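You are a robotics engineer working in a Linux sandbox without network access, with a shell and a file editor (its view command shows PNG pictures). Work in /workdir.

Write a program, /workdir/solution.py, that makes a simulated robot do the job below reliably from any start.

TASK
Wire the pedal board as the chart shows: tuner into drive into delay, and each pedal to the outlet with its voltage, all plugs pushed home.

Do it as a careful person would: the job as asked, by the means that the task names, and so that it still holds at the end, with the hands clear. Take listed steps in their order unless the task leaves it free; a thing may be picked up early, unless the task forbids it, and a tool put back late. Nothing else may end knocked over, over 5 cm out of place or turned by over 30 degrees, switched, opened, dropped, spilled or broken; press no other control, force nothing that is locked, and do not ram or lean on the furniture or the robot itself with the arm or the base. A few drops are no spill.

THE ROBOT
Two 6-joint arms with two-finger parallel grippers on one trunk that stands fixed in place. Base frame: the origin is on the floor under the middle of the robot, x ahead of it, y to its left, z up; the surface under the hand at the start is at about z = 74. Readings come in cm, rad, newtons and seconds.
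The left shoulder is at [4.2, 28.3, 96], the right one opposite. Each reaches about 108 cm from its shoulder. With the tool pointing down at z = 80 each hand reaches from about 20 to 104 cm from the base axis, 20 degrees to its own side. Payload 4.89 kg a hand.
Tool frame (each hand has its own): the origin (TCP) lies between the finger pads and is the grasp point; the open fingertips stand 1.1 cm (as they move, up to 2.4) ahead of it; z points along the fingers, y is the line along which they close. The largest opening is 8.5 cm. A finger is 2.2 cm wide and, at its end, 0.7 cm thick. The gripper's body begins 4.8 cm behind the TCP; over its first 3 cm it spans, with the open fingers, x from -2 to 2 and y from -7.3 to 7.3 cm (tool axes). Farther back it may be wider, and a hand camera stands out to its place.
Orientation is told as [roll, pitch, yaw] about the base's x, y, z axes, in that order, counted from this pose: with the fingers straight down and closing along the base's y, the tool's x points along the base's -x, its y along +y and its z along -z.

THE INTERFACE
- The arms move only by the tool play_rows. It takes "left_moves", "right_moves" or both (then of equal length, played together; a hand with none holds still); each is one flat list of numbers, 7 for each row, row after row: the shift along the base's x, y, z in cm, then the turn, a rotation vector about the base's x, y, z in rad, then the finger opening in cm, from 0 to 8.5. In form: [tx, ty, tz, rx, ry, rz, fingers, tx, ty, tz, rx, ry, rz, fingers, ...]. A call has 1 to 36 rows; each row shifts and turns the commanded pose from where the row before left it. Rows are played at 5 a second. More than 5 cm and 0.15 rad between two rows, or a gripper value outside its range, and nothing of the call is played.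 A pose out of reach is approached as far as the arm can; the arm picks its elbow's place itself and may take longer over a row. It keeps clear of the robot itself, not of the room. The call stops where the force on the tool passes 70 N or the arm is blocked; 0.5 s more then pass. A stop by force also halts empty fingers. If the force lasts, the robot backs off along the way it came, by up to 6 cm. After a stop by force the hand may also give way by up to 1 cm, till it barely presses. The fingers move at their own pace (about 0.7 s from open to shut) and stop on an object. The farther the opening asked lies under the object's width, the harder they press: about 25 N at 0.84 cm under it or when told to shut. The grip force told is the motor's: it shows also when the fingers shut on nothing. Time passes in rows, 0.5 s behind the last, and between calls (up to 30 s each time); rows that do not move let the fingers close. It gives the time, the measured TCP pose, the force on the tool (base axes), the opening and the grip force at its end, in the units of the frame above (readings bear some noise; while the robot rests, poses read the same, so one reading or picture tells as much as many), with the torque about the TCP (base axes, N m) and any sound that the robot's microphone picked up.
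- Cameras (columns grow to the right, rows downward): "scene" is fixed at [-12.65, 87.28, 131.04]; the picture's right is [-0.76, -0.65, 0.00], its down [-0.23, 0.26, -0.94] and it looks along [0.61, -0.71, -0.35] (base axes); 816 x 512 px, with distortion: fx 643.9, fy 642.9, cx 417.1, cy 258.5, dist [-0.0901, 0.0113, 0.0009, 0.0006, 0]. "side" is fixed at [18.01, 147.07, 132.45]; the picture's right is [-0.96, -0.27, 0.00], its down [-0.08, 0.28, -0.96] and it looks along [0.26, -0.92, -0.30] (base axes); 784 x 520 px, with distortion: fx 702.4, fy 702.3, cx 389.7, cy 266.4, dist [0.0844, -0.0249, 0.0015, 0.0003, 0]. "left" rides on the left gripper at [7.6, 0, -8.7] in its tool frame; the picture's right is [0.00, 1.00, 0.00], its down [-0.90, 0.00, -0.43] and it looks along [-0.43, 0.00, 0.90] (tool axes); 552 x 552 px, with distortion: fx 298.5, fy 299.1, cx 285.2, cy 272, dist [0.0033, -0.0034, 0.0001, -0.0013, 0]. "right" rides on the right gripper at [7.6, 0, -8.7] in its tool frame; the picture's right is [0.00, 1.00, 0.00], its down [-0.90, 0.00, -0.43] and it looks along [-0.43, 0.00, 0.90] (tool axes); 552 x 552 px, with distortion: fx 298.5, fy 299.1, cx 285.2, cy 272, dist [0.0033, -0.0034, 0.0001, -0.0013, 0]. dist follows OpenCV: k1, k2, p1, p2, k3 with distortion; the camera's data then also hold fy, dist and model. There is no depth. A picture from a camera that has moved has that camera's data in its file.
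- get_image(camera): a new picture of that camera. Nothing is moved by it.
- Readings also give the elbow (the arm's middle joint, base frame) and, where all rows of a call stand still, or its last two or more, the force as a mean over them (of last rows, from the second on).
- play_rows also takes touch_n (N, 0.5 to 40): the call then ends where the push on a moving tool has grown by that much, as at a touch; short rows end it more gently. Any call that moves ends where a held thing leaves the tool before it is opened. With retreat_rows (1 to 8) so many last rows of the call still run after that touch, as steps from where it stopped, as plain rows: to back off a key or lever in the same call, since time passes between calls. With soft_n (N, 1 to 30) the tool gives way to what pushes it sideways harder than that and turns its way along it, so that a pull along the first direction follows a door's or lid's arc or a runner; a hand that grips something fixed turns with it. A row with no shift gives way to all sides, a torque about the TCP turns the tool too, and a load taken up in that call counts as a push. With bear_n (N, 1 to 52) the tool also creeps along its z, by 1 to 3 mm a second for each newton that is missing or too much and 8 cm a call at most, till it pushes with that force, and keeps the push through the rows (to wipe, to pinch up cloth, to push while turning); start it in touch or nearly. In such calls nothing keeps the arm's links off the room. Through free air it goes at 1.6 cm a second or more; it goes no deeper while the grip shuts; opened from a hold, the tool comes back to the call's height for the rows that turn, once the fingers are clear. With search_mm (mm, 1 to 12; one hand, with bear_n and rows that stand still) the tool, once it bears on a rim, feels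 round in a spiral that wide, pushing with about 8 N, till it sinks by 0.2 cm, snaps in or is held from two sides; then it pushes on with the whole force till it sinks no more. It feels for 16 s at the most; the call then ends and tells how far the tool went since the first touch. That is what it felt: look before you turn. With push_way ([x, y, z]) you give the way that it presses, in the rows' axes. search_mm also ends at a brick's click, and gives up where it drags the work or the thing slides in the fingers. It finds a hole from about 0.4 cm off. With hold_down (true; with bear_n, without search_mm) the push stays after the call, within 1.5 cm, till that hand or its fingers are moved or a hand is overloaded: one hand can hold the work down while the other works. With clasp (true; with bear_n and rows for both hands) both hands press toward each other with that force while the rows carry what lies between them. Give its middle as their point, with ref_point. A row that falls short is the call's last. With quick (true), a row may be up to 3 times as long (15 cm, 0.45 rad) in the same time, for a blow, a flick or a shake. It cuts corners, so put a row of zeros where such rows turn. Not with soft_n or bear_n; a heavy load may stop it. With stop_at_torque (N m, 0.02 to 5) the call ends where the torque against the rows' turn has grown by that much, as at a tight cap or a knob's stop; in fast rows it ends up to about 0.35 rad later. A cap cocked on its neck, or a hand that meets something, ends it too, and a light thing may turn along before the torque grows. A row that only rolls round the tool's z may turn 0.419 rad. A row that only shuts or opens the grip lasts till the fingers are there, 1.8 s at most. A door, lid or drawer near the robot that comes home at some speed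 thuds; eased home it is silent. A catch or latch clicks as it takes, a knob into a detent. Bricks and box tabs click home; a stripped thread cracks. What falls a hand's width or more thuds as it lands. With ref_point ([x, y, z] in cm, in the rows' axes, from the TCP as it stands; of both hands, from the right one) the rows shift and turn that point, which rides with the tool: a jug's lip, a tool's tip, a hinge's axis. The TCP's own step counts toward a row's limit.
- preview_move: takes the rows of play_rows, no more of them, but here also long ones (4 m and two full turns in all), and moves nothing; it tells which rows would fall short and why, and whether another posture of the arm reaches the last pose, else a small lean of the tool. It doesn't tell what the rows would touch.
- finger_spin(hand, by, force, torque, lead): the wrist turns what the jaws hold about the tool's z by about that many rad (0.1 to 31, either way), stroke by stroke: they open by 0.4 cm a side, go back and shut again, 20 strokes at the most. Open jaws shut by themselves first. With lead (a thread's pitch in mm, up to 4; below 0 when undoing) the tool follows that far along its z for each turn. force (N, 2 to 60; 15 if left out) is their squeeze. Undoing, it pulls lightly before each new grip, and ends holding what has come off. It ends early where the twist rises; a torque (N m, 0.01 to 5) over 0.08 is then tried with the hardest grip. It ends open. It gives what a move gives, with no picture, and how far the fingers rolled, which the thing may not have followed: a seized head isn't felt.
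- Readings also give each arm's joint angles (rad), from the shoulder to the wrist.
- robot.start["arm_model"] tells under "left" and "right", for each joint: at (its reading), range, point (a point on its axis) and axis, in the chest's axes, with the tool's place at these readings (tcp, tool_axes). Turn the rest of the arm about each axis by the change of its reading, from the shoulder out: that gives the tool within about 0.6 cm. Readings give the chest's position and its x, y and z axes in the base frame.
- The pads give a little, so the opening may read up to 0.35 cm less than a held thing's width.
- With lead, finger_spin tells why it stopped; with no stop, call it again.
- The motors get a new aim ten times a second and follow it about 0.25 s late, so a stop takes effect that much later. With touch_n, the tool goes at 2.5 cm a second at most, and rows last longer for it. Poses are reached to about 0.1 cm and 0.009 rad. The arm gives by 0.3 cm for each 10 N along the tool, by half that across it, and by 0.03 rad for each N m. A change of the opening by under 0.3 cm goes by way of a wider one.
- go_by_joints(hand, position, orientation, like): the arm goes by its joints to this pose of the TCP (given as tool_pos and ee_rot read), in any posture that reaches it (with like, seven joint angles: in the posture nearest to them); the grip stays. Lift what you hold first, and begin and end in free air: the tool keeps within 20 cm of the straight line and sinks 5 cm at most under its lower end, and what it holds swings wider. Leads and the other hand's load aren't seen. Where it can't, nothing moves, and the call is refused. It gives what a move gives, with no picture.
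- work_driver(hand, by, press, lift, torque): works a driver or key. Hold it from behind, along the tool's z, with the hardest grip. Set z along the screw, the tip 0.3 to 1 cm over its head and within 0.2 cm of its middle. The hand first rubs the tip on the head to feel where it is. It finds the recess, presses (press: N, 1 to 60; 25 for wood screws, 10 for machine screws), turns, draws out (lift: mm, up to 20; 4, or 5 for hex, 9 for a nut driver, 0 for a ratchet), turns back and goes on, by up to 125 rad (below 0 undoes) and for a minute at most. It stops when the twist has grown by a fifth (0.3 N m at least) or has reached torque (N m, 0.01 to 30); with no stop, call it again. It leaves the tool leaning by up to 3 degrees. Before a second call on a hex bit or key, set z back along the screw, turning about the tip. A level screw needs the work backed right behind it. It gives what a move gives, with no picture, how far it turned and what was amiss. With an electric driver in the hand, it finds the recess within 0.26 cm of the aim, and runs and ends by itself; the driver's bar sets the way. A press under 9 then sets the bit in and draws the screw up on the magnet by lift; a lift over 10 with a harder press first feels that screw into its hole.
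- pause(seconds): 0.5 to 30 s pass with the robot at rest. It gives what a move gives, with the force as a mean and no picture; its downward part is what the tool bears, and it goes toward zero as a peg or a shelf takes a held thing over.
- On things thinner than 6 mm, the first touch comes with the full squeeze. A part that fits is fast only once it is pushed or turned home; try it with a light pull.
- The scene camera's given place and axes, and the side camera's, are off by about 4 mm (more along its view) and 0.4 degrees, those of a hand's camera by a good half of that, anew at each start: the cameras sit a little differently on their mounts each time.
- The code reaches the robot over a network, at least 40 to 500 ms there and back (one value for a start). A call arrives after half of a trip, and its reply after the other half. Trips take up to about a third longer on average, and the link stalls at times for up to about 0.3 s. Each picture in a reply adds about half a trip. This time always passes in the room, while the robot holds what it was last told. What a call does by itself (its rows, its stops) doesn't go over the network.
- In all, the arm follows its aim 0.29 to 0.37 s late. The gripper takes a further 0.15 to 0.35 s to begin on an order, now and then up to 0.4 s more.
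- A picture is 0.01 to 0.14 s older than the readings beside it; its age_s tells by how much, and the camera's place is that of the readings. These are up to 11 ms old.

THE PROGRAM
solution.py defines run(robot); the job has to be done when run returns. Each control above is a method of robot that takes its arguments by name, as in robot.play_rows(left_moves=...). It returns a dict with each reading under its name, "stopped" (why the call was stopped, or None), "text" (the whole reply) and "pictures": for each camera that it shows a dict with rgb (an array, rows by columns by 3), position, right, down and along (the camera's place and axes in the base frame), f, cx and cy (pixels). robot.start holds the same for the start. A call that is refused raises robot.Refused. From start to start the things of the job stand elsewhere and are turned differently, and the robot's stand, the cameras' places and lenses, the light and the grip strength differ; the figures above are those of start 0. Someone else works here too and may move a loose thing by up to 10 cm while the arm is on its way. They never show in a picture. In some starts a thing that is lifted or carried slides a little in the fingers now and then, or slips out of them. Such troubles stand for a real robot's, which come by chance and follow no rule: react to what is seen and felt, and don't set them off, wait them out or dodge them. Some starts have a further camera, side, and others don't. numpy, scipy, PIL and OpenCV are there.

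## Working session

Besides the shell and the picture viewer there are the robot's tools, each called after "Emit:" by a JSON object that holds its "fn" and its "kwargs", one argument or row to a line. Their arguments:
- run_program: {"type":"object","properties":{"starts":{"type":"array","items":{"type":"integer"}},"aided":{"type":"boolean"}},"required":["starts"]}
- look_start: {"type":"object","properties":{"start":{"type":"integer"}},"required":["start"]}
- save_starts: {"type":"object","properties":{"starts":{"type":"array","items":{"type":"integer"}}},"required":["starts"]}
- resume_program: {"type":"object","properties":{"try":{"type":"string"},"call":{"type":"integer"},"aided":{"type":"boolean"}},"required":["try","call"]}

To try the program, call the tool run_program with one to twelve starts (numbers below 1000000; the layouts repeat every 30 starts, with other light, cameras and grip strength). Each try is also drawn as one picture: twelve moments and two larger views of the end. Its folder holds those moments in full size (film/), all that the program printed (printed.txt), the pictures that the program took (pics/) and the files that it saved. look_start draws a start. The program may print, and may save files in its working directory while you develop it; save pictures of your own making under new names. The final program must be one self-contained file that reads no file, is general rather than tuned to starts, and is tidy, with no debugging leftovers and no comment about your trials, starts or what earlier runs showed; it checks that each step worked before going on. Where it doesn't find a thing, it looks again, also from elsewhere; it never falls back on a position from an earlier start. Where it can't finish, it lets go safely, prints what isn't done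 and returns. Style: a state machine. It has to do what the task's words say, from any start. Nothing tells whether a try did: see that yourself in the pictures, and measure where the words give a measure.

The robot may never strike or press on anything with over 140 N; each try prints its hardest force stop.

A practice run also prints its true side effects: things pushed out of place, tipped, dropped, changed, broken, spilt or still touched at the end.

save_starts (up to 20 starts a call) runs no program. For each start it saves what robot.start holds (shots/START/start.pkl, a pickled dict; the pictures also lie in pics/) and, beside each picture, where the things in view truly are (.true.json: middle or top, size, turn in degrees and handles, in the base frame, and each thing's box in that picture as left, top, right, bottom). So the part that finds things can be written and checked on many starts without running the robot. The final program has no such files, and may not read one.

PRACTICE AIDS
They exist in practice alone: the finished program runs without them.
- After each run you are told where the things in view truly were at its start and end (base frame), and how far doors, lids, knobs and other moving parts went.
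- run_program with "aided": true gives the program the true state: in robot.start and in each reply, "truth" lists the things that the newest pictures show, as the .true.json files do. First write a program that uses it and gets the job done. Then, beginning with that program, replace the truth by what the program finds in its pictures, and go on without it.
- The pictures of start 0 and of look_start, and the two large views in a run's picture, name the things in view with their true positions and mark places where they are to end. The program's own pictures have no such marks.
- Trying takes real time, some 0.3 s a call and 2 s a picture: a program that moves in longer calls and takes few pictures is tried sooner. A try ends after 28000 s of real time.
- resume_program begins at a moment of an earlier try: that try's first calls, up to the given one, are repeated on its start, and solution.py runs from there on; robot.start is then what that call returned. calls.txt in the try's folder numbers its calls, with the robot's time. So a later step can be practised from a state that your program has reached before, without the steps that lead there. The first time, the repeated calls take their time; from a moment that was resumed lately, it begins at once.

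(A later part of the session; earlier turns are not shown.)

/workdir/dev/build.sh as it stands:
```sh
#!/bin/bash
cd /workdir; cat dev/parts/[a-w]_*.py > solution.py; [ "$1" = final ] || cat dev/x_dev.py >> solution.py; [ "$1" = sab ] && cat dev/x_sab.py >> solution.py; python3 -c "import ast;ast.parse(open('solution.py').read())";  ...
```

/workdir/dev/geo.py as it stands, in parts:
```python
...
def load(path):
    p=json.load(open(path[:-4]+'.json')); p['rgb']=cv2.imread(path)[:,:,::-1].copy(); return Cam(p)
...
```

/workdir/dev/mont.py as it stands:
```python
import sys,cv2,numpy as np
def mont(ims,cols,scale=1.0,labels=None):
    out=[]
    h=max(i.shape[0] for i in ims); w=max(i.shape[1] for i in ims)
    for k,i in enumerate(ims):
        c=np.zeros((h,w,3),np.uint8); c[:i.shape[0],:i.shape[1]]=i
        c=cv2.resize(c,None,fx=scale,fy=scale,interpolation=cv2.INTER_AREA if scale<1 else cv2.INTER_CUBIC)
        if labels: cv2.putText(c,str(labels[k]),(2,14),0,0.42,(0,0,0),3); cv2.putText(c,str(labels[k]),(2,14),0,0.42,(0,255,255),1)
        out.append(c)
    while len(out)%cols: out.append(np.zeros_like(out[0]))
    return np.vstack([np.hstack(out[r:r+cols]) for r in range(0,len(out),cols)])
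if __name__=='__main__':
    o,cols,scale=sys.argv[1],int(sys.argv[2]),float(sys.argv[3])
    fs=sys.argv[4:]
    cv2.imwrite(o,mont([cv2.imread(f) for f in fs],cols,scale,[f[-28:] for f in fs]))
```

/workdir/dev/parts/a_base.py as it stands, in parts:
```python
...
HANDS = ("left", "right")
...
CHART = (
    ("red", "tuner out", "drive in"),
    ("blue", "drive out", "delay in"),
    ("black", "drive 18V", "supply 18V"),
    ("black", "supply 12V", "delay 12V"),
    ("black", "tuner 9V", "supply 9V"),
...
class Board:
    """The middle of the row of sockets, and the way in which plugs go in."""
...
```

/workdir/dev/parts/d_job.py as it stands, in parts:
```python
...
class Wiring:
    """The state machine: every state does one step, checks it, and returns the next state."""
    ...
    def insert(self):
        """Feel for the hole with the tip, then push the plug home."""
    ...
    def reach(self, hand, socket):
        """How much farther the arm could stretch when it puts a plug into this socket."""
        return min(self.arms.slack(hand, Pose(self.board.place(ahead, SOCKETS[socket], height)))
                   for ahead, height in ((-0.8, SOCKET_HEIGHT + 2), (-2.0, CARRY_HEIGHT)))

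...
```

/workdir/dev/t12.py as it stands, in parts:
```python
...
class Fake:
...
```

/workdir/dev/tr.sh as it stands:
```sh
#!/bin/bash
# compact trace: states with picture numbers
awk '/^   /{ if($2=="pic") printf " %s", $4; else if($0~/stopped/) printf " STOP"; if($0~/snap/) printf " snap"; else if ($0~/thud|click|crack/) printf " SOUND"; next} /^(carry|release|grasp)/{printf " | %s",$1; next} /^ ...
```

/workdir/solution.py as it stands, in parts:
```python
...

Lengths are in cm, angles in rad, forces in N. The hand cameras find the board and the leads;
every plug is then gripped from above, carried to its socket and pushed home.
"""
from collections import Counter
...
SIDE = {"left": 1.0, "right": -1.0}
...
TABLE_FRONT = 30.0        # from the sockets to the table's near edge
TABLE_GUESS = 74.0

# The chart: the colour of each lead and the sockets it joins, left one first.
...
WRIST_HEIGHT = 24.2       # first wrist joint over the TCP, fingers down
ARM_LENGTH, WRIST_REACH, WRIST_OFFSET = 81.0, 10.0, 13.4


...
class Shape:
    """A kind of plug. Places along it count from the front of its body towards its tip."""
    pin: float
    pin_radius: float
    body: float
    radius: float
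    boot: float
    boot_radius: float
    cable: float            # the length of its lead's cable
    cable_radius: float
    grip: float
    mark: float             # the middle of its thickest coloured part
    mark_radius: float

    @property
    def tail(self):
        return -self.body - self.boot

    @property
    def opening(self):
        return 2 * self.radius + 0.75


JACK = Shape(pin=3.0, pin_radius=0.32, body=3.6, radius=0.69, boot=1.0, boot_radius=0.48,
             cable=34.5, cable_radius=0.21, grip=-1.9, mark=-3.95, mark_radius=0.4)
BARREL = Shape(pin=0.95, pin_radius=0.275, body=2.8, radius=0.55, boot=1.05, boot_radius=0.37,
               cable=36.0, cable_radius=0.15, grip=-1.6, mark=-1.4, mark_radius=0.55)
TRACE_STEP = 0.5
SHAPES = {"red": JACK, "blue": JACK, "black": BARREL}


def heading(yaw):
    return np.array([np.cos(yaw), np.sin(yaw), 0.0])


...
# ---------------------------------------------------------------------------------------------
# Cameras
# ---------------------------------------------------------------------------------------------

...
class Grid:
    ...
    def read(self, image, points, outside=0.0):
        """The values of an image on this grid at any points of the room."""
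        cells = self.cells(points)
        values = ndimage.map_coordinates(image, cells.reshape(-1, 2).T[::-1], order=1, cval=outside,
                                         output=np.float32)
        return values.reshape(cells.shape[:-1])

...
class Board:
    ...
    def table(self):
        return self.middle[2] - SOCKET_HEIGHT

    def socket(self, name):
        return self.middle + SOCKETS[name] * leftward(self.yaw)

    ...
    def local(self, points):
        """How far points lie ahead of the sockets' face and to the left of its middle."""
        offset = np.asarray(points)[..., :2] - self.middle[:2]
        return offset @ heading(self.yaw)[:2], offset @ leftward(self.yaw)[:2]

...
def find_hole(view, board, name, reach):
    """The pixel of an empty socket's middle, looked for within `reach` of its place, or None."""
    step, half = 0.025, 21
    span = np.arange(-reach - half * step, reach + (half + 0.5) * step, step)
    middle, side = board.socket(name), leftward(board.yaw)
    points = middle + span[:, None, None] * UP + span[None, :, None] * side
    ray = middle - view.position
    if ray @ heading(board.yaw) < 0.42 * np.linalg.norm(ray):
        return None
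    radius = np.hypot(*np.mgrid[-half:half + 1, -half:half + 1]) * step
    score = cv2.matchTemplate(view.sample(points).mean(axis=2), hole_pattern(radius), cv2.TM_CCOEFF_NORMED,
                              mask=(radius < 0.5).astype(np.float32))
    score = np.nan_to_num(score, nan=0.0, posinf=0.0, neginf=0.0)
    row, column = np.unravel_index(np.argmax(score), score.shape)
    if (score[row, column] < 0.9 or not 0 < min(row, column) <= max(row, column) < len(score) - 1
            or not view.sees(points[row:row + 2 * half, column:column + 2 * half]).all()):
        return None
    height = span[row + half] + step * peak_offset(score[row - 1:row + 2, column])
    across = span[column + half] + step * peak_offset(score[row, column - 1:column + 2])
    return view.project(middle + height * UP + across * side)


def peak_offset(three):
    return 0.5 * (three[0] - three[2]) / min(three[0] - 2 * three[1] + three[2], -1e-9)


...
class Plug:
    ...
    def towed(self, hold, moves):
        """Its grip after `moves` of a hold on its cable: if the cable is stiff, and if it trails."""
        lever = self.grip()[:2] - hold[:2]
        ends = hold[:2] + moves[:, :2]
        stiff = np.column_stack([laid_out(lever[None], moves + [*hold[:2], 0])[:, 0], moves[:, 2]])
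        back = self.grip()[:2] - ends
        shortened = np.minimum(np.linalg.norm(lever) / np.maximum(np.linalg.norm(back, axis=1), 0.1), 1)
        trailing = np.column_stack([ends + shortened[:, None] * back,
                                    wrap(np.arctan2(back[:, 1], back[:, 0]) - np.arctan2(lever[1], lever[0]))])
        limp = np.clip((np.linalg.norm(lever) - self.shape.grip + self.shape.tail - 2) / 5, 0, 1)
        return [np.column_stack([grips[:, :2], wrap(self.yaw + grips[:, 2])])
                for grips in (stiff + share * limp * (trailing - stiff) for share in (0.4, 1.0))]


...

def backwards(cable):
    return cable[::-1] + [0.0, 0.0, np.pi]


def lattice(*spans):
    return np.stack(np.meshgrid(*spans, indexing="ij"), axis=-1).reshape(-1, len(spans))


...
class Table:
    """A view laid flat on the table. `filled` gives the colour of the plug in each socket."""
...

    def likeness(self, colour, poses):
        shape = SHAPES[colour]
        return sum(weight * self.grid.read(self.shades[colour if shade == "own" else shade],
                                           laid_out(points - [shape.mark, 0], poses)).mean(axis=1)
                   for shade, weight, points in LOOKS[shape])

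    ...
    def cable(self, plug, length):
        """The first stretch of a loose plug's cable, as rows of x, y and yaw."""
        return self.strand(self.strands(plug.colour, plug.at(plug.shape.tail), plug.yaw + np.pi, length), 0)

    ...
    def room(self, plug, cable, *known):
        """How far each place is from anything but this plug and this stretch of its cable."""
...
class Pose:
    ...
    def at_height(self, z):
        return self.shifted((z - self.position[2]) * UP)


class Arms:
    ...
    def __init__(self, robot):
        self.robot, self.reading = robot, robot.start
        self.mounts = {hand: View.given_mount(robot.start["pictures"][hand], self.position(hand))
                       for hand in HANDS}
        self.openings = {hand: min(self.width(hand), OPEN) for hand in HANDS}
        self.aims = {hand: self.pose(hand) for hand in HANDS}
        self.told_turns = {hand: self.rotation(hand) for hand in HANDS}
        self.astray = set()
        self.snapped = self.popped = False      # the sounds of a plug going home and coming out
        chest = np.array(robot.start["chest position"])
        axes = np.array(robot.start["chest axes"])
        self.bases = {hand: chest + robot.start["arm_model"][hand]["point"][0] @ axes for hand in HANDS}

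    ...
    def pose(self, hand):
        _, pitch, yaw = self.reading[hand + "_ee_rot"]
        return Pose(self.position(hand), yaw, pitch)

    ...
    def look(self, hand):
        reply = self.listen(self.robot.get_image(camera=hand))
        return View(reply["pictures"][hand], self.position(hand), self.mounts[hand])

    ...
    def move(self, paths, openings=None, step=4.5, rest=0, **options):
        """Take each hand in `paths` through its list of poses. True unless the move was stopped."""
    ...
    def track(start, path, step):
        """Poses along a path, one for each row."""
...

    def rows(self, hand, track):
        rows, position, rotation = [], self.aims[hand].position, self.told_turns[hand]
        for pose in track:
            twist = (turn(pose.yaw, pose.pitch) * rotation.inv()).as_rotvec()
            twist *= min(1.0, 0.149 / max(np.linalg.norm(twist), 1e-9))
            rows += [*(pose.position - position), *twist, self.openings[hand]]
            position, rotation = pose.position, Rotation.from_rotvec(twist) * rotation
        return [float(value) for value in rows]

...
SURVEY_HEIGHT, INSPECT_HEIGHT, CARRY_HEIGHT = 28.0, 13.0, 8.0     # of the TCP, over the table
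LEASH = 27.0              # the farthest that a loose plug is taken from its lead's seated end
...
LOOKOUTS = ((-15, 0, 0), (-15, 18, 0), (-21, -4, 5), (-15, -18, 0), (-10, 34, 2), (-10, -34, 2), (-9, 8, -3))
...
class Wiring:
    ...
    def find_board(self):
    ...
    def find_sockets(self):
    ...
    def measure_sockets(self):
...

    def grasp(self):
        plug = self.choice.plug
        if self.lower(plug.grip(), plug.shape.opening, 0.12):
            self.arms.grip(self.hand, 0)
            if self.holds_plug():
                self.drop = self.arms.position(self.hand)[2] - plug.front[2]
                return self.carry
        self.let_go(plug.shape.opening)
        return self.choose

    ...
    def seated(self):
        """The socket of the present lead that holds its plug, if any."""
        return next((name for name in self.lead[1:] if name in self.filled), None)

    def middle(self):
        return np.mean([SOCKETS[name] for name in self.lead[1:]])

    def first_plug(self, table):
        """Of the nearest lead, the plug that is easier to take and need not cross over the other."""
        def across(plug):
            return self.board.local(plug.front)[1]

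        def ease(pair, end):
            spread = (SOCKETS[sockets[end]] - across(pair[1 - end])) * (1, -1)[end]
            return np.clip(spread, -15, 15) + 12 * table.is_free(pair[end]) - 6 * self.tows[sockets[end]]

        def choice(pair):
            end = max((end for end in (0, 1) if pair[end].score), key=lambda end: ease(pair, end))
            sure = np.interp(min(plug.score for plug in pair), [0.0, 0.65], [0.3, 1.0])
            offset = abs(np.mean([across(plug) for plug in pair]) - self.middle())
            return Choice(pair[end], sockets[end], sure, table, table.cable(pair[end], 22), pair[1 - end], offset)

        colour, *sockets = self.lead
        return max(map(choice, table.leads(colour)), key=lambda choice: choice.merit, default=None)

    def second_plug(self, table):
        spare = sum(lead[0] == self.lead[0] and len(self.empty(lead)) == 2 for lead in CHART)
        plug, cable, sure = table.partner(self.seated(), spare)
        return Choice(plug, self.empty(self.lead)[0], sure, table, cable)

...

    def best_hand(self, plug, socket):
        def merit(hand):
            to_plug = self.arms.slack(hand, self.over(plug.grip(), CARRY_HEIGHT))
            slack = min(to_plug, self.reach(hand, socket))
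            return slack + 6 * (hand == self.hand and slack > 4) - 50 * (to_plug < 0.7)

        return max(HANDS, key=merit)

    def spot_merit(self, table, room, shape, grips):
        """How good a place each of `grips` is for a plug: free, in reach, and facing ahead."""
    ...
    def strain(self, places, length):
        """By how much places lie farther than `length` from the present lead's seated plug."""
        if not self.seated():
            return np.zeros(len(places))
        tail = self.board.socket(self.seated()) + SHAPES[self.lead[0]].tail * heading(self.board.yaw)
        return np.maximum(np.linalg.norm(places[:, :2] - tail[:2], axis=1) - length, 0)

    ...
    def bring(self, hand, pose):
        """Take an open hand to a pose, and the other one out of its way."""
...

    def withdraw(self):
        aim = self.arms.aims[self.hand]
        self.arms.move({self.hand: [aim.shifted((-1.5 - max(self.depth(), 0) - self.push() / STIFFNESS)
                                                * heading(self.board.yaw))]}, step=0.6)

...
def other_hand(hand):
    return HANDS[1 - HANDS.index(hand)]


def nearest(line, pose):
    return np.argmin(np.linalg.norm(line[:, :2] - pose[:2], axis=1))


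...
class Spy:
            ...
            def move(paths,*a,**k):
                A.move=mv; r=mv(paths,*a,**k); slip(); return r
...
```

View /workdir/runs/008_start40/film.png

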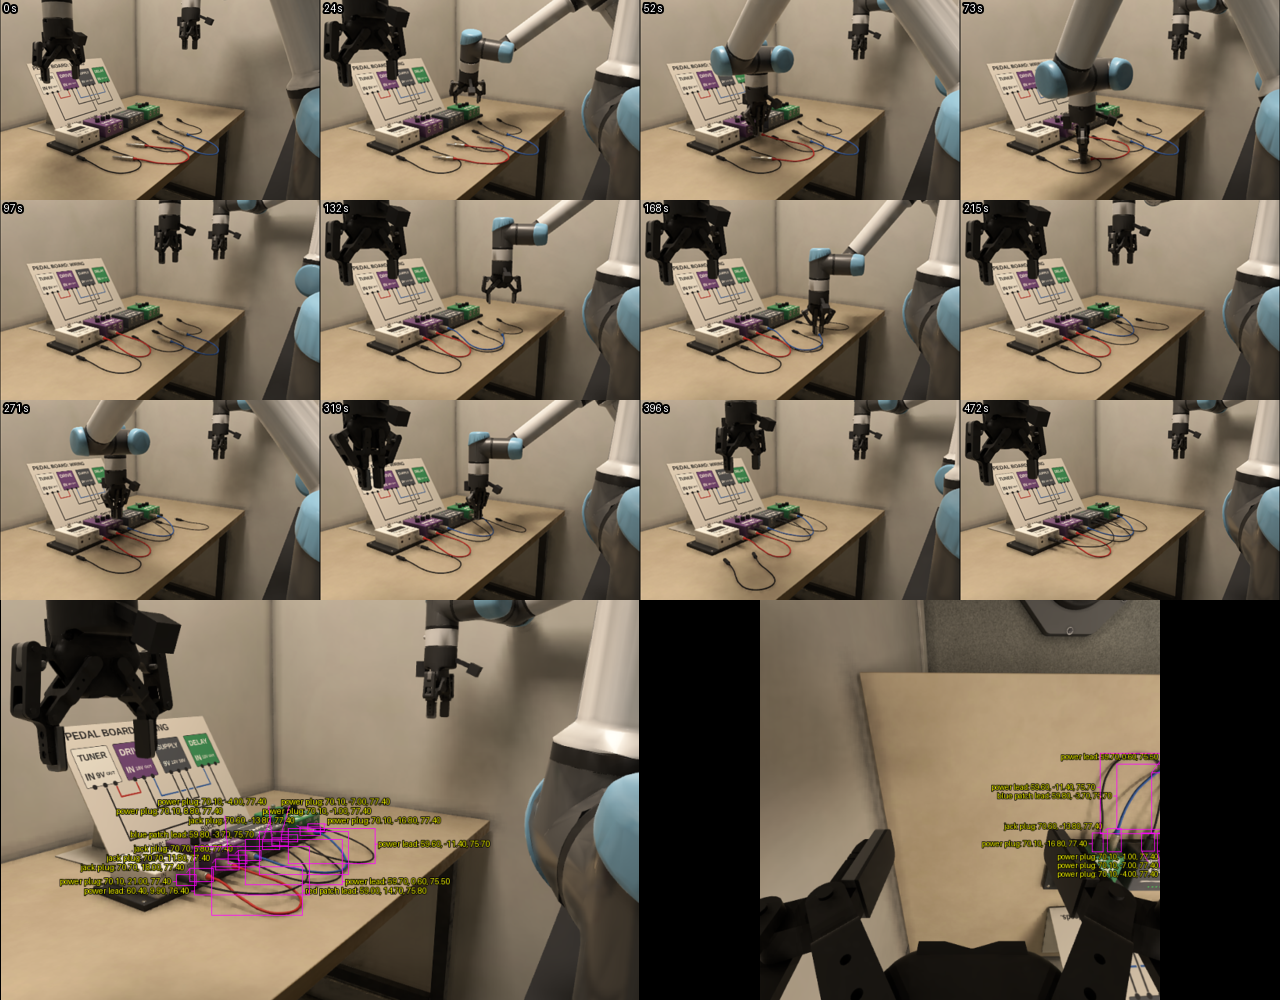

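```bash
cd /workdir; for r in 46 37; do dev/tr.sh 008_start$r | sed 's/t=[0-9.]*//g' | cut -c1-230; done; grep -A28 "SAB half supply 12V" runs/010_start47/trace.txt | cut -c1-150
```

```text
 | find_board   #1 #2 | find_sockets   #3 | measure_sockets   #4 #5 #6 #7 #8 #9 #10 #11
choose   #12 | inspect  drive in red [55.9 10.3] yaw -0.27 sc 0.99 sure 1.0 #13 | grasp | carry #14 | insert drop 1.75 snap | release | ## drive in: home
choose   #15 | inspect  tuner out red [59.6 22.6] yaw 0.54 sc 0.86 sure 4.7 #16 | grasp STOP | carry #17 | insert drop 1.74 snap | release | ## tuner out: home
choose   #18 | inspect  drive out blue [66.4 -8.6] yaw -0.29 sc 0.79 sure 1.0 #19 | grasp | carry #20 | insert seat [-0.09  0.05  0.04] drop 1.83 snap | release | ## drive out: home
choose   #21 | inspect  delay in blue [ 62.9 -17.9] yaw -0.83 sc 0.87 sure 4.7 #22 | grasp | carry #23 | insert drop 1.79 snap | release | ## delay in: home
choose   #24 #25 | inspect  supply 18V black [68.6 -3.7] yaw 0.03 sc 0.98 sure 1.0 #26 | grasp | carry #27 | insert drop 1.92 snap | release | ## supply 18V: home
choose   #28 #29 | inspect  drive 18V black [68.4 6. ] yaw 0.08 sc 0.85 sure 3.4 #30
choose   #31 #32 #33 #34 #35 #36 #37 | tow #38
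choose   #39 | inspect  drive 18V black [60.2 7.6] yaw 0.06 sc 1.03 sure 3.7 #40 | grasp | carry #41 | insert drop 1.90 snap | release | ## drive 18V: home
choose   #42 | inspect  supply 12V black [ 71.1 -26.9] yaw -0.09 sc 0.83 sure 1.0 #43 | uncover | tow #44
choose   #45 | inspect  supply 12V black [ 68.4 -27.2] yaw -0.14 sc 1.01 sure 1.0 #46 | grasp | carry #47 | insert seat [-0.16 -0.04  0.01] drop 1.96 snap | release | ## supply 12V: home
choose   #48 | inspect  delay 12V black [ 67.7 -34.8] yaw -1.00 sc 1.01 sure 3.7 #49 | grasp | carry #50 | insert drop 1.99 snap | release | ## delay 12V: home
choose   #51 #52 | inspect  supply 9V black [77. 35.7] yaw 0.30 sc 1.01 sure 1.0 #53 | grasp | carry #54 | insert seat [-0.16 -0.04  0.01] drop 1.95 snap | release | ## supply 9V: home
choose   #55 | inspect  tuner 9V black [64.5 29.2] yaw 0.92 sc 1.03 sure 4.5 #56 | grasp | carry #57 | insert drop 2.05 snap | release | ## tuner 9V: home
choose   | check   #58 #59 #60 #61 | finish   | ## All ten plugs are home.
 | find_board   #1 #2 | find_sockets   #3 | measure_sockets   #4 #5 #6 #7 #8 #9 #10 #11
choose   #12 | inspect  tuner out red [63.6 20.1] yaw -0.12 sc 0.92 sure 1.0 #13 | grasp | carry #14 | insert drop 1.75 snap | release | ## tuner out: home
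choose   #15 | inspect  drive in red [62.7 8.9] yaw -0.45 sc 0.96 sure 4.9 #16 | uncover #17
choose   #18 | inspect  drive in red [62.7 8.9] yaw -0.45 sc 0.96 sure 4.9 #19 | grasp | carry #20 | insert drop 1.94 snap | release | ## drive in: home
choose   #21 | inspect  drive out blue [67.1 -8.9] yaw 0.45 sc 0.91 sure 1.0 #22 | grasp | carry #23 | insert drop 1.78 snap | release | ## drive out: home
choose   #24 | inspect  delay in blue [ 70. -17.2] yaw -0.71 sc 0.83 sure 4.6 #25 | grasp | carry #26 | insert drop 1.76 snap | release | ## delay in: home
choose   #27 #28 | inspect  supply 18V black [69.6 -3. ] yaw 0.06 sc 0.93 sure 1.0 #29 | grasp | carry #30 | insert drop 1.97 snap | release | ## supply 18V: home
choose   #31 #32 | inspect  drive 18V black [71.4 6.3] yaw 0.24 sc 0.91 sure 3.6 #33 | uncover | tow #34
choose   #35 | inspect  drive 18V black [64.3 8.6] yaw 0.24 sc 0.82 sure 3.5 #36 | grasp | carry #37 | insert drop 1.99 snap | release | ## drive 18V: home
choose   #38 | inspect  supply 12V black [ 73.7 -25.8] yaw 0.35 sc 1.02 sure 1.0 #39 | grasp | carry #40 | insert drop 1.91 snap | release | ## supply 12V: home
choose   #41 | inspect  delay 12V black [ 74.7 -34. ] yaw -0.89 sc 0.99 sure 3.8 #42 | grasp | carry #43 | insert drop 1.91 snap | release | ## delay 12V: home
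choose   #44 | inspect  supply 9V black [77.8 32.4] yaw 0.06 sc 0.81 sure 1.0 #45 | uncover | tow #46
choose   #47 | inspect  supply 9V black [75.9 33. ] yaw 0.03 sc 0.94 sure 1.0 #48 | grasp | carry #49 | insert drop 1.97 snap | release | ## supply 9V: home
choose   #50 | inspect  tuner 9V black [68.3 27.7] yaw 0.88 sc 1.03 sure 4.5 #51 | grasp | carry #52 | insert drop 1.89 snap | release | ## tuner 9V: home
choose   | check   #53 #54 #55 #56 | finish   | ## All ten plugs are home.
## SAB half supply 12V
   235 r [84.42, -4.02, 79.29] 0.00 F[-4.56, -0.4, 1.09] w1.2  
   236 r [83.43, -4.02, 78.94] -0.00 F[-0.3, 0.1, 0.0] w1.2  
   237 r [84.14, -4.02, 78.95] 0.00 F[-8.01, -0.49, 1.97] w1.2  
   238 r [84.76, -4.0, 78.71] 0.00 F[-23.05, -2.69, 1.79] w1.13  
   239 r [85.12, -3.99, 78.66] -0.00 F[-21.94, -3.62, 0.09] w1.13  
   240 r [85.38, -4.0, 78.72] 0.00 F[-22.14, -2.47, -0.57] w1.13  
   241 r [85.38, -4.0, 78.73] 0.00 F[-32.86, -4.11, 0.89] w1.13  
release t=427.0 supply 12V black [ 83.2 -24.3] yaw -0.03 sc 1.04 sure 1.0
   242 r [85.39, -4.02, 78.93] 0.00 F[-0.2, 1.3, -0.8] w1.13  
   243 r [85.41, -4.11, 78.92] 0.00 F[-2.6, 0.0, 1.1] w1.96  
   244 r [85.43, -4.08, 83.99] 0.00 F[0.2, 0.5, -0.1] w1.93  
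verify t=431.0 supply 12V black [ 83.2 -24.3] yaw -0.03 sc 1.04 sure 1.0
   245 r [85.5, 0.05, 86.04] 0.00 F[-0.2, 0.3, 0.6] w8.53  
   246 pic right #55 
   247 r [82.42, -4.95, 85.98] 0.00 F[-0.4, 0.0, 0.6] w8.53  
   248 pic right #56 
press t=433.8 supply 12V black [85.5 -4. ] yaw 0.00 sc 1.04 sure 1.0
   249 r [83.9, -4.01, 87.0] 0.00 F[0.4, 0.1, 0.2] w8.53  
   250 r [83.93, -4.06, 82.95] 0.00 F[0.32, 0.07, -0.31] w1.85  
   251 r [83.9, -4.07, 79.19] 0.00 F[0.19, -0.1, 0.16] w1.85  
   252 r [83.89, -4.08, 79.2] 0.00 F[0.7, -0.6, 0.1] w1.16  
   253 r [84.89, -4.0, 78.98] 0.00 F[-17.92, -1.4, 0.34] w1.13  
   254 r [85.25, -4.0, 78.97] 0.00 F[-17.86, -1.91, 0.09] w1.13  
   255 r [85.39, -4.02, 78.96] 0.00 F[-23.3, -2.66, 0.96] w1.13  
   256 r [85.39, -4.02, 78.97] 0.00 F[-35.31, -6.85, 2.99] w1.13  
release t=446.9 supply 12V black [85.5 -4. ] yaw 0.00 sc 1.04 sure 1.0
   257 r [85.35, -4.03, 78.98] 0.00 F[-3.3, -0.4, -0.8] w1.13  
   258 r [85.38, -4.01, 79.08] 0.00 F[-3.06, 1.75, -1.02] w1.88  
```

```bash
cd /workdir; cat > /tmp/q.py <<'E'
import sys,time; sys.path.insert(0,'/workdir/dev')
from lib import *
from t12 import Fake
W=Wiring(Fake('008_start43')); print(W.arms.bases)
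for X in (61.5,66.5,86.5,91.5,96.5):
  for Y in (7.1,2.1,-2.9,-7.9):
    W.board=Board(np.array([X,Y,77.4]),0.0)
    print(X,Y,[round(max(W.reach(h,n) for h in HANDS),1).item() for l in CHART for n in l[1:]])
E
python3 /tmp/q.py; ls shots | head -30; python3 - <<'E'
import pickle,glob,numpy as np
for n in range(20):
    s=pickle.load(open(f'/workdir/shots/{n}/start.pkl','rb')); print(n,s['left_tool_pos'],s['right_tool_pos'],s['chest position'])
E
```

```text
{'left': array([ 6.0084, 41.9988, 96.02  ]), 'right': array([  5.9916, -42.0012,  96.02  ])}
61.5 7.1 [34.1, 31.7, 28.9, 27.9, 30.4, 24.1, 23.5, 29.4, 35.0, 25.2]
61.5 2.1 [32.2, 29.4, 26.3, 30.4, 27.9, 26.9, 25.2, 31.7, 33.4, 23.5]
61.5 -2.9 [30.0, 26.8, 23.4, 32.5, 25.1, 29.5, 28.0, 33.6, 31.4, 26.4]
61.5 -7.9 [27.5, 24.0, 25.3, 34.3, 23.6, 31.8, 30.4, 35.2, 29.0, 29.0]
66.5 7.1 [29.2, 27.1, 24.5, 23.5, 25.8, 19.9, 19.4, 24.9, 30.1, 21.0]
66.5 2.1 [27.5, 24.9, 22.0, 25.8, 23.5, 22.6, 21.0, 27.1, 28.6, 19.4]
66.5 -2.9 [25.5, 22.5, 19.3, 27.8, 20.9, 25.0, 23.6, 28.9, 26.8, 22.1]
66.5 -7.9 [23.1, 19.8, 21.1, 29.5, 19.5, 27.1, 25.9, 30.3, 24.6, 24.6]
86.5 7.1 [9.8, 8.1, 6.1, 5.3, 7.1, 2.5, 2.0, 6.4, 10.4, 3.4]
86.5 2.1 [8.5, 6.5, 4.1, 7.1, 5.3, 4.6, 3.3, 8.1, 9.3, 2.0]
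86.5 -2.9 [6.9, 4.5, 1.9, 8.7, 3.3, 6.5, 5.4, 9.5, 7.9, 4.2]
86.5 -7.9 [5.0, 2.4, 3.4, 9.9, 2.1, 8.1, 7.2, 10.6, 6.2, 6.1]
91.5 7.1 [4.9, 3.3, 1.4, 0.7, 2.4, -2.1, -2.5, 1.7, 5.5, -1.2]
91.5 2.1 [3.6, 1.7, -0.5, 2.4, 0.7, -0.0, -1.2, 3.3, 4.4, -2.5]
91.5 -2.9 [2.1, -0.1, -2.6, 3.8, -1.3, 1.8, 0.7, 4.6, 3.1, -0.4]
91.5 -7.9 [0.4, -2.1, -1.1, 5.0, -2.4, 3.3, 2.4, 5.6, 1.5, 1.4]
96.5 7.1 [-0.1, -1.5, -3.4, -4.1, -2.4, -6.6, -7.0, -3.0, 0.5, -5.8]
96.5 2.1 [-1.2, -3.0, -5.1, -2.4, -4.0, -4.7, -5.8, -1.6, -0.5, -7.0]
96.5 -2.9 [-2.6, -4.8, -7.1, -1.0, -5.9, -3.0, -4.0, -0.3, -1.8, -5.1]
96.5 -7.9 [-4.3, -6.7, -5.8, 0.1, -7.0, -1.5, -2.4, 0.6, -3.3, -3.3]
0
1
10
11
12
13
14
15
16
17
18
19
2
3
4
5
6
7
8
9
0 [66.28, 20.45, 97.63] [63.02, -37.65, 108.33] [-0.0, 0.0, 96.01]
1 [50.4, 24.56, 108.13] [53.88, -15.46, 102.79] [0.01, 0.01, 96.0]
2 [56.65, 24.28, 108.47] [51.68, -21.73, 104.89] [-0.01, 0.01, 95.99]
3 [58.57, 23.48, 100.71] [51.52, -22.04, 98.88] [-0.0, -0.0, 96.02]
4 [55.43, 23.16, 106.39] [63.45, -31.78, 103.03] [-0.0, 0.01, 96.01]
5 [52.58, 19.44, 102.08] [58.4, -23.89, 103.06] [-0.0, 0.01, 95.99]
6 [57.44, 20.12, 104.57] [60.73, -33.32, 101.03] [0.01, 0.0, 95.99]
7 [68.54, 36.95, 102.25] [59.1, -28.54, 102.04] [0.01, 0.0, 96.0]
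8 [65.91, 32.98, 100.02] [62.85, -19.24, 100.75] [-0.01, 0.01, 96.01]
9 [66.52, 28.54, 105.2] [62.19, -26.94, 99.55] [-0.01, -0.0, 96.0]
10 [52.3, 20.17, 108.3] [71.54, -32.73, 101.32] [-0.0, 0.01, 96.0]
11 [63.43, 34.97, 99.28] [60.55, -19.27, 108.2] [-0.01, 0.02, 95.99]
12 [70.84, 33.76, 99.44] [58.46, -33.29, 105.83] [0.0, -0.01, 96.01]
13 [58.77, 23.21, 105.83] [59.07, -26.42, 103.67] [0.01, 0.02, 96.0]
14 [69.93, 31.74, 101.35] [60.07, -17.38, 99.14] [0.01, 0.01, 95.98]
15 [59.7, 35.65, 103.89] [64.51, -26.62, 104.14] [0.01, -0.01, 96.0]
16 [52.85, 18.72, 105.36] [61.18, -22.04, 108.53] [-0.0, 0.0, 95.98]
17 [59.73, 23.79, 104.08] [53.12, -17.85, 108.3] [-0.01, 0.0, 96.0]
18 [72.13, 34.04, 101.69] [67.97, -25.07, 105.56] [-0.01, 0.01, 96.0]
19 [57.78, 16.84, 99.86] [55.48, -29.83, 106.11] [-0.03, -0.0, 96.01]
```

```bash
cd /workdir; dev/build.sh final; awk 'length>120{print NR": "length": "$0}' solution.py; python3 -m pyflakes solution.py 2>&1 | head; python3 - <<'E'
import re,ast
s=open('/workdir/solution.py').read(); t=ast.parse(s)
names=[n.name for n in ast.walk(t) if isinstance(n,(ast.FunctionDef,ast.ClassDef))]+[x.id for n in t.body if isinstance(n,ast.Assign) for tg in n.targets for x in ast.walk(tg) if isinstance(x,ast.Name)]
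print([n for n in names if len(re.findall(r'\b'+n+r'\b',s))<2])
attrs=set(re.findall(r'self\.(\w+)',s)); print([a for a in attrs if len(re.findall(r'\b'+a+r'\b',s))<2])
E
sed -n '/^SURVEY_HEIGHT/,/def inspect/p' solution.py
```

```text
1423 solution.py
1189: 127:         merit = (self.spot_merit(table, table.room(plug, table.cable(plug, 15)), plug.shape, grips) - self.strain(grips, LEASH)
1363: 121:         self.arms.move({self.hand: [self.arms.aims[self.hand].at_height(self.board.table + CARRY_HEIGHT + 2)]}, step=2.5)
python3.13: No module named pyflakes
[]
[]
SURVEY_HEIGHT, INSPECT_HEIGHT, CARRY_HEIGHT = 28.0, 13.0, 8.0     # of the TCP, over the table
LEASH = 27.0              # the farthest that a loose plug is taken from its lead's seated end
PARTS_OF_A_SLIDE = np.linspace(0.125, 1, 8)
MAX_TRIES, MAX_TOWS, MAX_PRESSES, MAX_DOUBTS = 24, 4, 2, 2
SUSPECT_GAP = 0.04        # a plug that seems to stand out by more is pressed once more
HOME_GAP = 0.1            # a pressed plug that stands out by less is home
# Where the sockets are looked for from: the hand, its distance from them, and its height.
SOCKET_LOOKOUTS = (("left", 9, 12), ("right", 9, 12), ("left", 6, 12), ("right", 13, 13))
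# Where the table is surveyed from: ahead of the sockets, outward of the lead, and higher than usual.
LOOKOUTS = ((-15, 0, 0), (-15, 18, 0), (-21, -4, 5), (-15, -18, 0), (-10, 34, 2), (-10, -34, 2), (-9, 8, -3))


@dataclass
class Choice:
    """The plug to handle next and its socket. `sure` is 1 or more where no other look is needed;
    `offset` is how far to the side of its sockets a wholly loose lead lies."""
    plug: Plug
    socket: str
    sure: float = 1.0
    table: Table = None
    cable: np.ndarray = None
    partner: Plug = None
    offset: float = 0.0

    @property
    def merit(self):
        return min(self.sure, 1.0) - self.offset / 15


class Wiring:
    """The state machine: every state does one step, checks it, and returns the next state."""

    def __init__(self, robot):
        self.arms = Arms(robot)
        self.board = None
        self.hand = "left"
        self.socket_lookouts = iter(SOCKET_LOOKOUTS)
        self.filled = {}          # socket: the colour of the plug that is home in it
        self.tries, self.doubts = Counter(), Counter()                                # for each lead
        self.tows, self.presses, self.rechecks = Counter(), Counter(), Counter()      # for each socket
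        self.tugged = set()       # sockets whose cable may have been pulled
        self.centres = {}         # lead: where along the board it was last seen
        self.mistakes = []        # places where a closer look showed no plug
        self.lead = self.survey = self.choice = None
        self.drop = None          # how far the held plug's axis is under the TCP
        self.seat = None          # how far it is off that place: ahead, up, and its slope
        self.felt = False         # whether the fingers found a plug in the socket last pressed

    def run(self):
        state = self.find_board
        while state:
            try:
                state = state()
            except self.arms.robot.Refused as refusal:
                print(f"A move was refused in {state.__name__}: {refusal}")
                state = None if state == self.finish else self.finish

    # States: finding the board -----------------------------------------------------------------

    def find_board(self):
        for ahead, across, height in ((60, 20, 30), (50, 16, 38), (68, 30, 34)):
            self.arms.move({hand: [Pose(np.array([ahead, SIDE[hand] * across, TABLE_GUESS + height]))]
                            for hand in HANDS}, dict.fromkeys(HANDS, OPEN))
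            self.board = spot_board([self.arms.look(hand) for hand in HANDS])
            if self.board:
                return self.find_sockets
        print("The pedal board was not found.")
        return self.finish

    def find_sockets(self):
        for hand, distance, height in self.socket_lookouts:
            self.bring(hand, Pose(self.board.place(-distance, SIDE[hand] * 13, height), self.board.yaw, -0.7))
            board = match_sockets(self.arms.look(hand), self.board)
            if board:
                self.board = board
                return self.measure_sockets
        print("The sockets were not found.")
        return self.finish

    def measure_sockets(self):
        shots, given = [], self.arms.mounts
        for across in (13, 9):
            for hand in sorted(HANDS, key=lambda hand: hand != self.hand):
                for distance, height, yaw, pitch in ((9, 12, 0, -0.7), (1, 10.5, 0.8, -0.4), (1, 10.5, -0.8, -0.4),
                                                     (1, 10.5, 0, 0)):
                    yaw += self.board.yaw
                    position = self.board.place(0, SIDE[hand] * across, height) - distance * heading(yaw)
                    self.bring(hand, Pose(position, yaw, pitch))
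                    shots.append((hand, self.arms.look(hand)))
            board, mounts, good = calibrate(shots, self.board, given)
            if min(good.values()) >= 3:
                self.board, self.arms.mounts = board, mounts
                return self.choose
        return self.find_sockets

    # States: one plug --------------------------------------------------------------------------

    def choose(self):
        """Survey the table for the next plug of the first lead that isn't done."""
        self.lead = self.next_lead()
        if self.lead is None or self.arms.popped:
            return self.check
        self.tries[self.lead] += 1
        self.choice = None
        centre, outward = self.centres.get(self.lead, self.middle()), np.sign(self.middle())
        lookouts = [(ahead, centre + outward * aside, higher) for ahead, aside, higher in LOOKOUTS]
        visited = []
        while lookouts:
            ahead, across, higher = lookouts.pop(0)
            visited.append((ahead, across))
            hand = self.hand if SIDE[self.hand] * across > -8 else other_hand(self.hand)
            place = self.board.place(np.clip(ahead, -22, -4), np.clip(across, -42, 42), SURVEY_HEIGHT + higher)
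            self.bring(hand, Pose(place, self.board.yaw))
            self.survey = Table(self.arms.look(hand), self.board, self.filled, self.mistakes)
            choice = self.second_plug(self.survey) if self.seated() else self.first_plug(self.survey)
            if choice and (not self.choice or choice.merit > self.choice.merit):
                self.choice, self.centres[self.lead] = choice, across
                ahead, across = self.board.local(choice.plug.front)
                if choice.plug.score and np.linalg.norm(np.array(visited) - [ahead - 9, across], axis=1).min() > 7:
                    lookouts.insert(0, (ahead - 9, across, 0))
            if self.choice and (self.choice.sure >= 1 or len(visited) >= 4 and self.tries[self.lead] % 3):
                break
        if self.choice:
            return self.inspect if self.choice.plug.score else self.tow
        print(f"No plug was found for {' and '.join(self.empty(self.lead))}.")
        self.tries[self.lead] += MAX_TRIES // 3
        self.mistakes = []
        return self.choose

    def inspect(self):
```

```bash
cd /workdir; cp -r dev/parts dev/parts_before_tidy; python3 - <<'E'
import re
P={n:open(f'dev/parts/{n}.py').read() for n in('a_base','b_leads','b_seat','c_arms','d_job')}
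def rep(n,a,b):
    assert P[n].count(a)==1,(n,P[n].count(a),a); P[n]=P[n].replace(a,b)
def cut(n,name):
    m=re.search(rf'^def {name}\(.*?\n\n\n',P[n],re.S|re.M); P[n]=P[n].replace(m.group(0),''); return m.group(0)
helpers=[cut('d_job','other_hand'),cut('b_leads','lattice'),cut('b_leads','ramp'),cut('b_leads','patch'),cut('b_leads','laid_out'),cut('b_leads','backwards'),cut('d_job','nearest'),cut('a_base','peak_offset')]
helpers[1]=helpers[1].replace('def lattice(*spans):\n','def lattice(*spans):\n    """All combinations of the values in `spans`, one in each row."""\n')
helpers[6]=helpers[6].replace('def nearest(line, pose):\n','def nearest(line, pose):\n    """The index of the point of a line that is nearest to a pose."""\n')
helpers[7]=helpers[7].replace('def peak_offset(three):\n','def peak_offset(three):\n    """Where the parabola through three values peaks, counted from the middle one."""\n')
bar='# '+'-'*93+'\n'
rep('a_base',bar+'# Cameras\n',''.join(helpers)+bar+'# Cameras\n')
rep('a_base','def heading(yaw):',bar+'# Geometry\n'+bar+'\ndef heading(yaw):')
rep('a_base','''TRACE_STEP = 0.5
SHAPES = {"red": JACK, "blue": JACK, "black": BARREL}
''','''SHAPES = {"red": JACK, "blue": JACK, "black": BARREL}
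TRACE_STEP = 0.5          # between the points of a traced cable
''')
rep('a_base','''Lengths are in cm, angles in rad, forces in N. The hand cameras find the board and the leads;
every plug is then gripped from above, carried to its socket and pushed home.
''','''The hand cameras find the board and the leads, and follow each cable from plug to plug. A plug is
gripped from above, carried to its socket and pushed until it snaps home; one that lies hemmed in is
first towed free by its cable. Lengths are in cm, angles in rad, forces in N.
''')
rep('a_base','TABLE_GUESS = 74.0\n','TABLE_GUESS = 74.0        # the height of the table, until it is measured\n')
rep('a_base','ARM_LENGTH, WRIST_REACH, WRIST_OFFSET = 81.0, 10.0, 13.4\n','ARM_LENGTH, WRIST_REACH, WRIST_OFFSET = 81.0, 10.0, 13.4      # the arm\'s links, for judging its reach\n')
rep('a_base','    grip: float\n','    grip: float             # where the fingers take it\n')
P['b_seat']='\n\n'+bar+'# Plugs in the fingers and in the sockets\n'+bar+'\n'+P['b_seat'].lstrip('\n')
P['c_arms']='\n\n'+P['c_arms'].lstrip('\n')
rep('c_arms','        self.astray = set()\n','        self.astray = set()                     # hands that were stopped short of their aim\n')
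rep('c_arms','''    def rows(self, hand, track):
''','''    def rows(self, hand, track):
        """The flat list of shifts, turns and openings that takes a hand along a track."""
''')
rep('b_leads','''    def likeness(self, colour, poses):
''','''    def likeness(self, colour, poses):
        """How much the picture looks like a plug with its mark at each of `poses`."""
''')
d='d_job'
rep(d,'''        merit = (self.spot_merit(table, table.room(plug, table.cable(plug, 15)), plug.shape, grips) - self.strain(grips, LEASH)
''','''        room = table.room(plug, table.cable(plug, 15))
        merit = (self.spot_merit(table, room, plug.shape, grips) - self.strain(grips, LEASH)
''')
rep(d,'''        self.arms.move({self.hand: [self.arms.aims[self.hand].at_height(self.board.table + CARRY_HEIGHT + 2)]}, step=2.5)
''','''        clear = self.arms.aims[self.hand].at_height(self.board.table + CARRY_HEIGHT + 2)
        self.arms.move({self.hand: [clear]}, step=2.5)
''')
rep(d,'    def find_board(self):\n','    def find_board(self):\n        """Look down with both hands for the coloured pedals."""\n')
rep(d,'    def find_sockets(self):\n','    def find_sockets(self):\n        """Look at the pedals\' faces for the row of sockets."""\n')
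rep(d,'    def measure_sockets(self):\n','    def measure_sockets(self):\n        """View the sockets from several sides, to place them and the hand cameras exactly."""\n')
rep(d,'    def grasp(self):\n','    def grasp(self):\n        """Close the fingers on the plug\'s body; their opening tells whether they have it."""\n')
rep(d,'''    def second_plug(self, table):
''','''    def second_plug(self, table):
        """The loose plug of the lead whose other plug is home."""
''')
rep(d,'''    def withdraw(self):
''','''    def withdraw(self):
        """Draw the held plug straight back until its tip is clear of the socket."""
''')
rep(d,'''    def middle(self):
''','''    def middle(self):
        """The place along the board between the present lead's sockets."""
''')
rep(d,'''    def best_hand(self, plug, socket):
''','''    def best_hand(self, plug, socket):
        """The hand that reaches both a plug and its socket best."""
''')
a=P[d].index("        self.choice = None\n        centre, outward"); b=P[d].index("        if self.choice:\n            return self.inspect")
P[d]=P[d][:a]+"        self.choice = self.search(thorough=self.tries[self.lead] % 3 == 0)\n"+P[d][b:]
rep(d,'''    def first_plug(self, table):''','''    def search(self, thorough):
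        """Survey from one lookout after another until the next plug is sure. The best choice, or None."""
        centre, outward = self.centres.get(self.lead, self.middle()), np.sign(self.middle())
        lookouts = [(ahead, centre + outward * aside, higher) for ahead, aside, higher in LOOKOUTS]
        best, visited = None, []
        while lookouts and not (best and (best.sure >= 1 or len(visited) >= 4 and not thorough)):
            ahead, across, higher = lookouts.pop(0)
            visited.append((ahead, across))
            hand = self.hand if SIDE[self.hand] * across > -8 else other_hand(self.hand)
            place = self.board.place(np.clip(ahead, -22, -4), np.clip(across, -42, 42), SURVEY_HEIGHT + higher)
            self.bring(hand, Pose(place, self.board.yaw))
            self.survey = Table(self.arms.look(hand), self.board, self.filled, self.mistakes)
            choice = self.second_plug(self.survey) if self.seated() else self.first_plug(self.survey)
            if choice and (not best or choice.merit > best.merit):
                best, self.centres[self.lead] = choice, across
                ahead, across = self.board.local(choice.plug.front)
                if choice.plug.score and np.linalg.norm(np.array(visited) - [ahead - 9, across], axis=1).min() > 7:
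                    lookouts.insert(0, (ahead - 9, across, 0))
        return best

    def first_plug(self, table):''')
rep(d,'''    """The state machine: every state does one step, checks it, and returns the next state."""
''','''    """The state machine: every state does one step, checks it, and returns the next state.

    Once:           find_board -> find_sockets -> measure_sockets
    For each plug:  choose -> inspect -> grasp -> carry -> insert -> release
    If need be:     uncover, tow (a hemmed-in plug), set_down (a poor grip), verify, press (no snap)
    At the end:     check -> finish
    """
''')
for n,s in P.items(): open(f'dev/parts/{n}.py','w').write(s)
E
dev/build.sh final; awk 'length>120{print NR": "length": "$0}' solution.py; python3 -c "import solution"; sed -n 1,145p solution.py; python3 - <<'E'
import re
s=open('/workdir/solution.py').read()
for m in re.finditer(r'\n{4,}|[^\n]\n{1,2}(?=(def|class|@data|# ---))',s):
    n=s[:m.start()].count('\n')+1; l=s.split('\n')[n-1]
    if not l.startswith(('#','@')): print(n,repr(l))
E
```

```text
1456 solution.py
"""Wire the pedal board: tuner -> drive -> delay, and each pedal to the outlet with its voltage.

The hand cameras find the board and the leads, and follow each cable from plug to plug. A plug is
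gripped from above, carried to its socket and pushed until it snaps home; one that lies hemmed in is
first towed free by its cable. Lengths are in cm, angles in rad, forces in N.
"""
from collections import Counter
from dataclasses import dataclass

import cv2
import numpy as np
from scipy import ndimage, optimize, spatial
from scipy.spatial.transform import Rotation

HANDS = ("left", "right")
SIDE = {"left": 1.0, "right": -1.0}
UP = np.array([0.0, 0.0, 1.0])

# The board: where each socket lies along the row, to the left of the row's middle.
SOCKETS = {
    "tuner in": 21.9, "tuner 9V": 18.9, "tuner out": 15.9,
    "drive in": 9.7, "drive 18V": 6.7, "drive out": 3.7,
    "supply 9V": -3.1, "supply 12V": -6.1, "supply 18V": -9.1,
    "delay in": -15.9, "delay 12V": -18.9, "delay out": -21.9,
}
SOCKET_HEIGHT = 3.4
PEDAL_HEIGHT = 5.4
PLATE_HALF_WIDTH, PLATE_DEPTH = 26.3, 13.5
TABLE_FRONT = 30.0        # from the sockets to the table's near edge
TABLE_GUESS = 74.0        # the height of the table, until it is measured

# The chart: the colour of each lead and the sockets it joins, left one first.
CHART = (
    ("red", "tuner out", "drive in"),
    ("blue", "drive out", "delay in"),
    ("black", "drive 18V", "supply 18V"),
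    ("black", "supply 12V", "delay 12V"),
    ("black", "tuner 9V", "supply 9V"),
)

# The hand.
OPEN, CABLE_OPENING = 8.5, 1.2
FINGER_LENGTH = 2.36      # nearly shut fingertips, ahead of the TCP
FINGER_HALF_WIDTH = 1.1
FINGER_THICKNESS = 0.7
STIFFNESS = 28.0          # N for each cm that the arm is held back
WRIST_TURN = 2.4          # the largest yaw at which a hand is used
WRIST_HEIGHT = 24.2       # first wrist joint over the TCP, fingers down
ARM_LENGTH, WRIST_REACH, WRIST_OFFSET = 81.0, 10.0, 13.4      # the arm's links, for judging its reach


@dataclass(frozen=True)
class Shape:
    """A kind of plug. Places along it count from the front of its body towards its tip."""
    pin: float
    pin_radius: float
    body: float
    radius: float
    boot: float
    boot_radius: float
    cable: float            # the length of its lead's cable
    cable_radius: float
    grip: float             # where the fingers take it
    mark: float             # the middle of its thickest coloured part
    mark_radius: float

    @property
    def tail(self):
        return -self.body - self.boot

    @property
    def opening(self):
        return 2 * self.radius + 0.75


JACK = Shape(pin=3.0, pin_radius=0.32, body=3.6, radius=0.69, boot=1.0, boot_radius=0.48,
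             cable=34.5, cable_radius=0.21, grip=-1.9, mark=-3.95, mark_radius=0.4)
BARREL = Shape(pin=0.95, pin_radius=0.275, body=2.8, radius=0.55, boot=1.05, boot_radius=0.37,
               cable=36.0, cable_radius=0.15, grip=-1.6, mark=-1.4, mark_radius=0.55)
SHAPES = {"red": JACK, "blue": JACK, "black": BARREL}
TRACE_STEP = 0.5          # between the points of a traced cable


# ---------------------------------------------------------------------------------------------
# Geometry
# ---------------------------------------------------------------------------------------------

def heading(yaw):
    return np.array([np.cos(yaw), np.sin(yaw), 0.0])


def leftward(yaw):
    return np.array([-np.sin(yaw), np.cos(yaw), 0.0])


def wrap(angle):
    return (angle + np.pi) % (2 * np.pi) - np.pi


def turn(yaw, pitch=0.0):
    return Rotation.from_euler("xyz", [0.0, pitch, yaw])


def other_hand(hand):
    return HANDS[1 - HANDS.index(hand)]


def lattice(*spans):
    """All combinations of the values in `spans`, one in each row."""
    return np.stack(np.meshgrid(*spans, indexing="ij"), axis=-1).reshape(-1, len(spans))


def ramp(values, low, high):
    return np.clip((values - low) / (high - low), 0, 1).astype(np.float32)


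def patch(along, across, step=0.2):
    """Points (along, across) that fill two ranges; `across` is mirrored to both sides."""
    alongs, acrosses = (np.linspace(*span, int(np.ptp(span) / step + 1.5)) for span in (along, across))
    return np.array([(a, b) for a in alongs for b in np.unique([acrosses, -acrosses])])


def laid_out(points, poses):
    """The places (x, y) of `points` (along, across) for each of `poses` (x, y, yaw)."""
    cos, sin = np.cos(poses[:, 2:]), np.sin(poses[:, 2:])
    return np.stack([poses[:, :1] + cos * points[:, 0] - sin * points[:, 1],
                     poses[:, 1:2] + sin * points[:, 0] + cos * points[:, 1]], axis=-1)


def backwards(cable):
    return cable[::-1] + [0.0, 0.0, np.pi]


def nearest(line, pose):
    """The index of the point of a line that is nearest to a pose."""
    return np.argmin(np.linalg.norm(line[:, :2] - pose[:2], axis=1))


def peak_offset(three):
    """Where the parabola through three values peaks, counted from the middle one."""
    return 0.5 * (three[0] - three[2]) / min(three[0] - 2 * three[1] + three[2], -1e-9)


# ---------------------------------------------------------------------------------------------
# Cameras
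904 '            self.told_turns[hand] = Rotation.from_rotvec(0.25 * twist) * self.told_turns[hand]'
```

```bash
cd /workdir; python3 - <<'E'
import glob
for i,f in enumerate(sorted(glob.glob('dev/parts/*.py'))):
    s=open(f).read().strip('\n')+'\n'; open(f,'w').write(('\n\n' if i else '')+s)
E
dev/build.sh
```

```text
1490 solution.py
```

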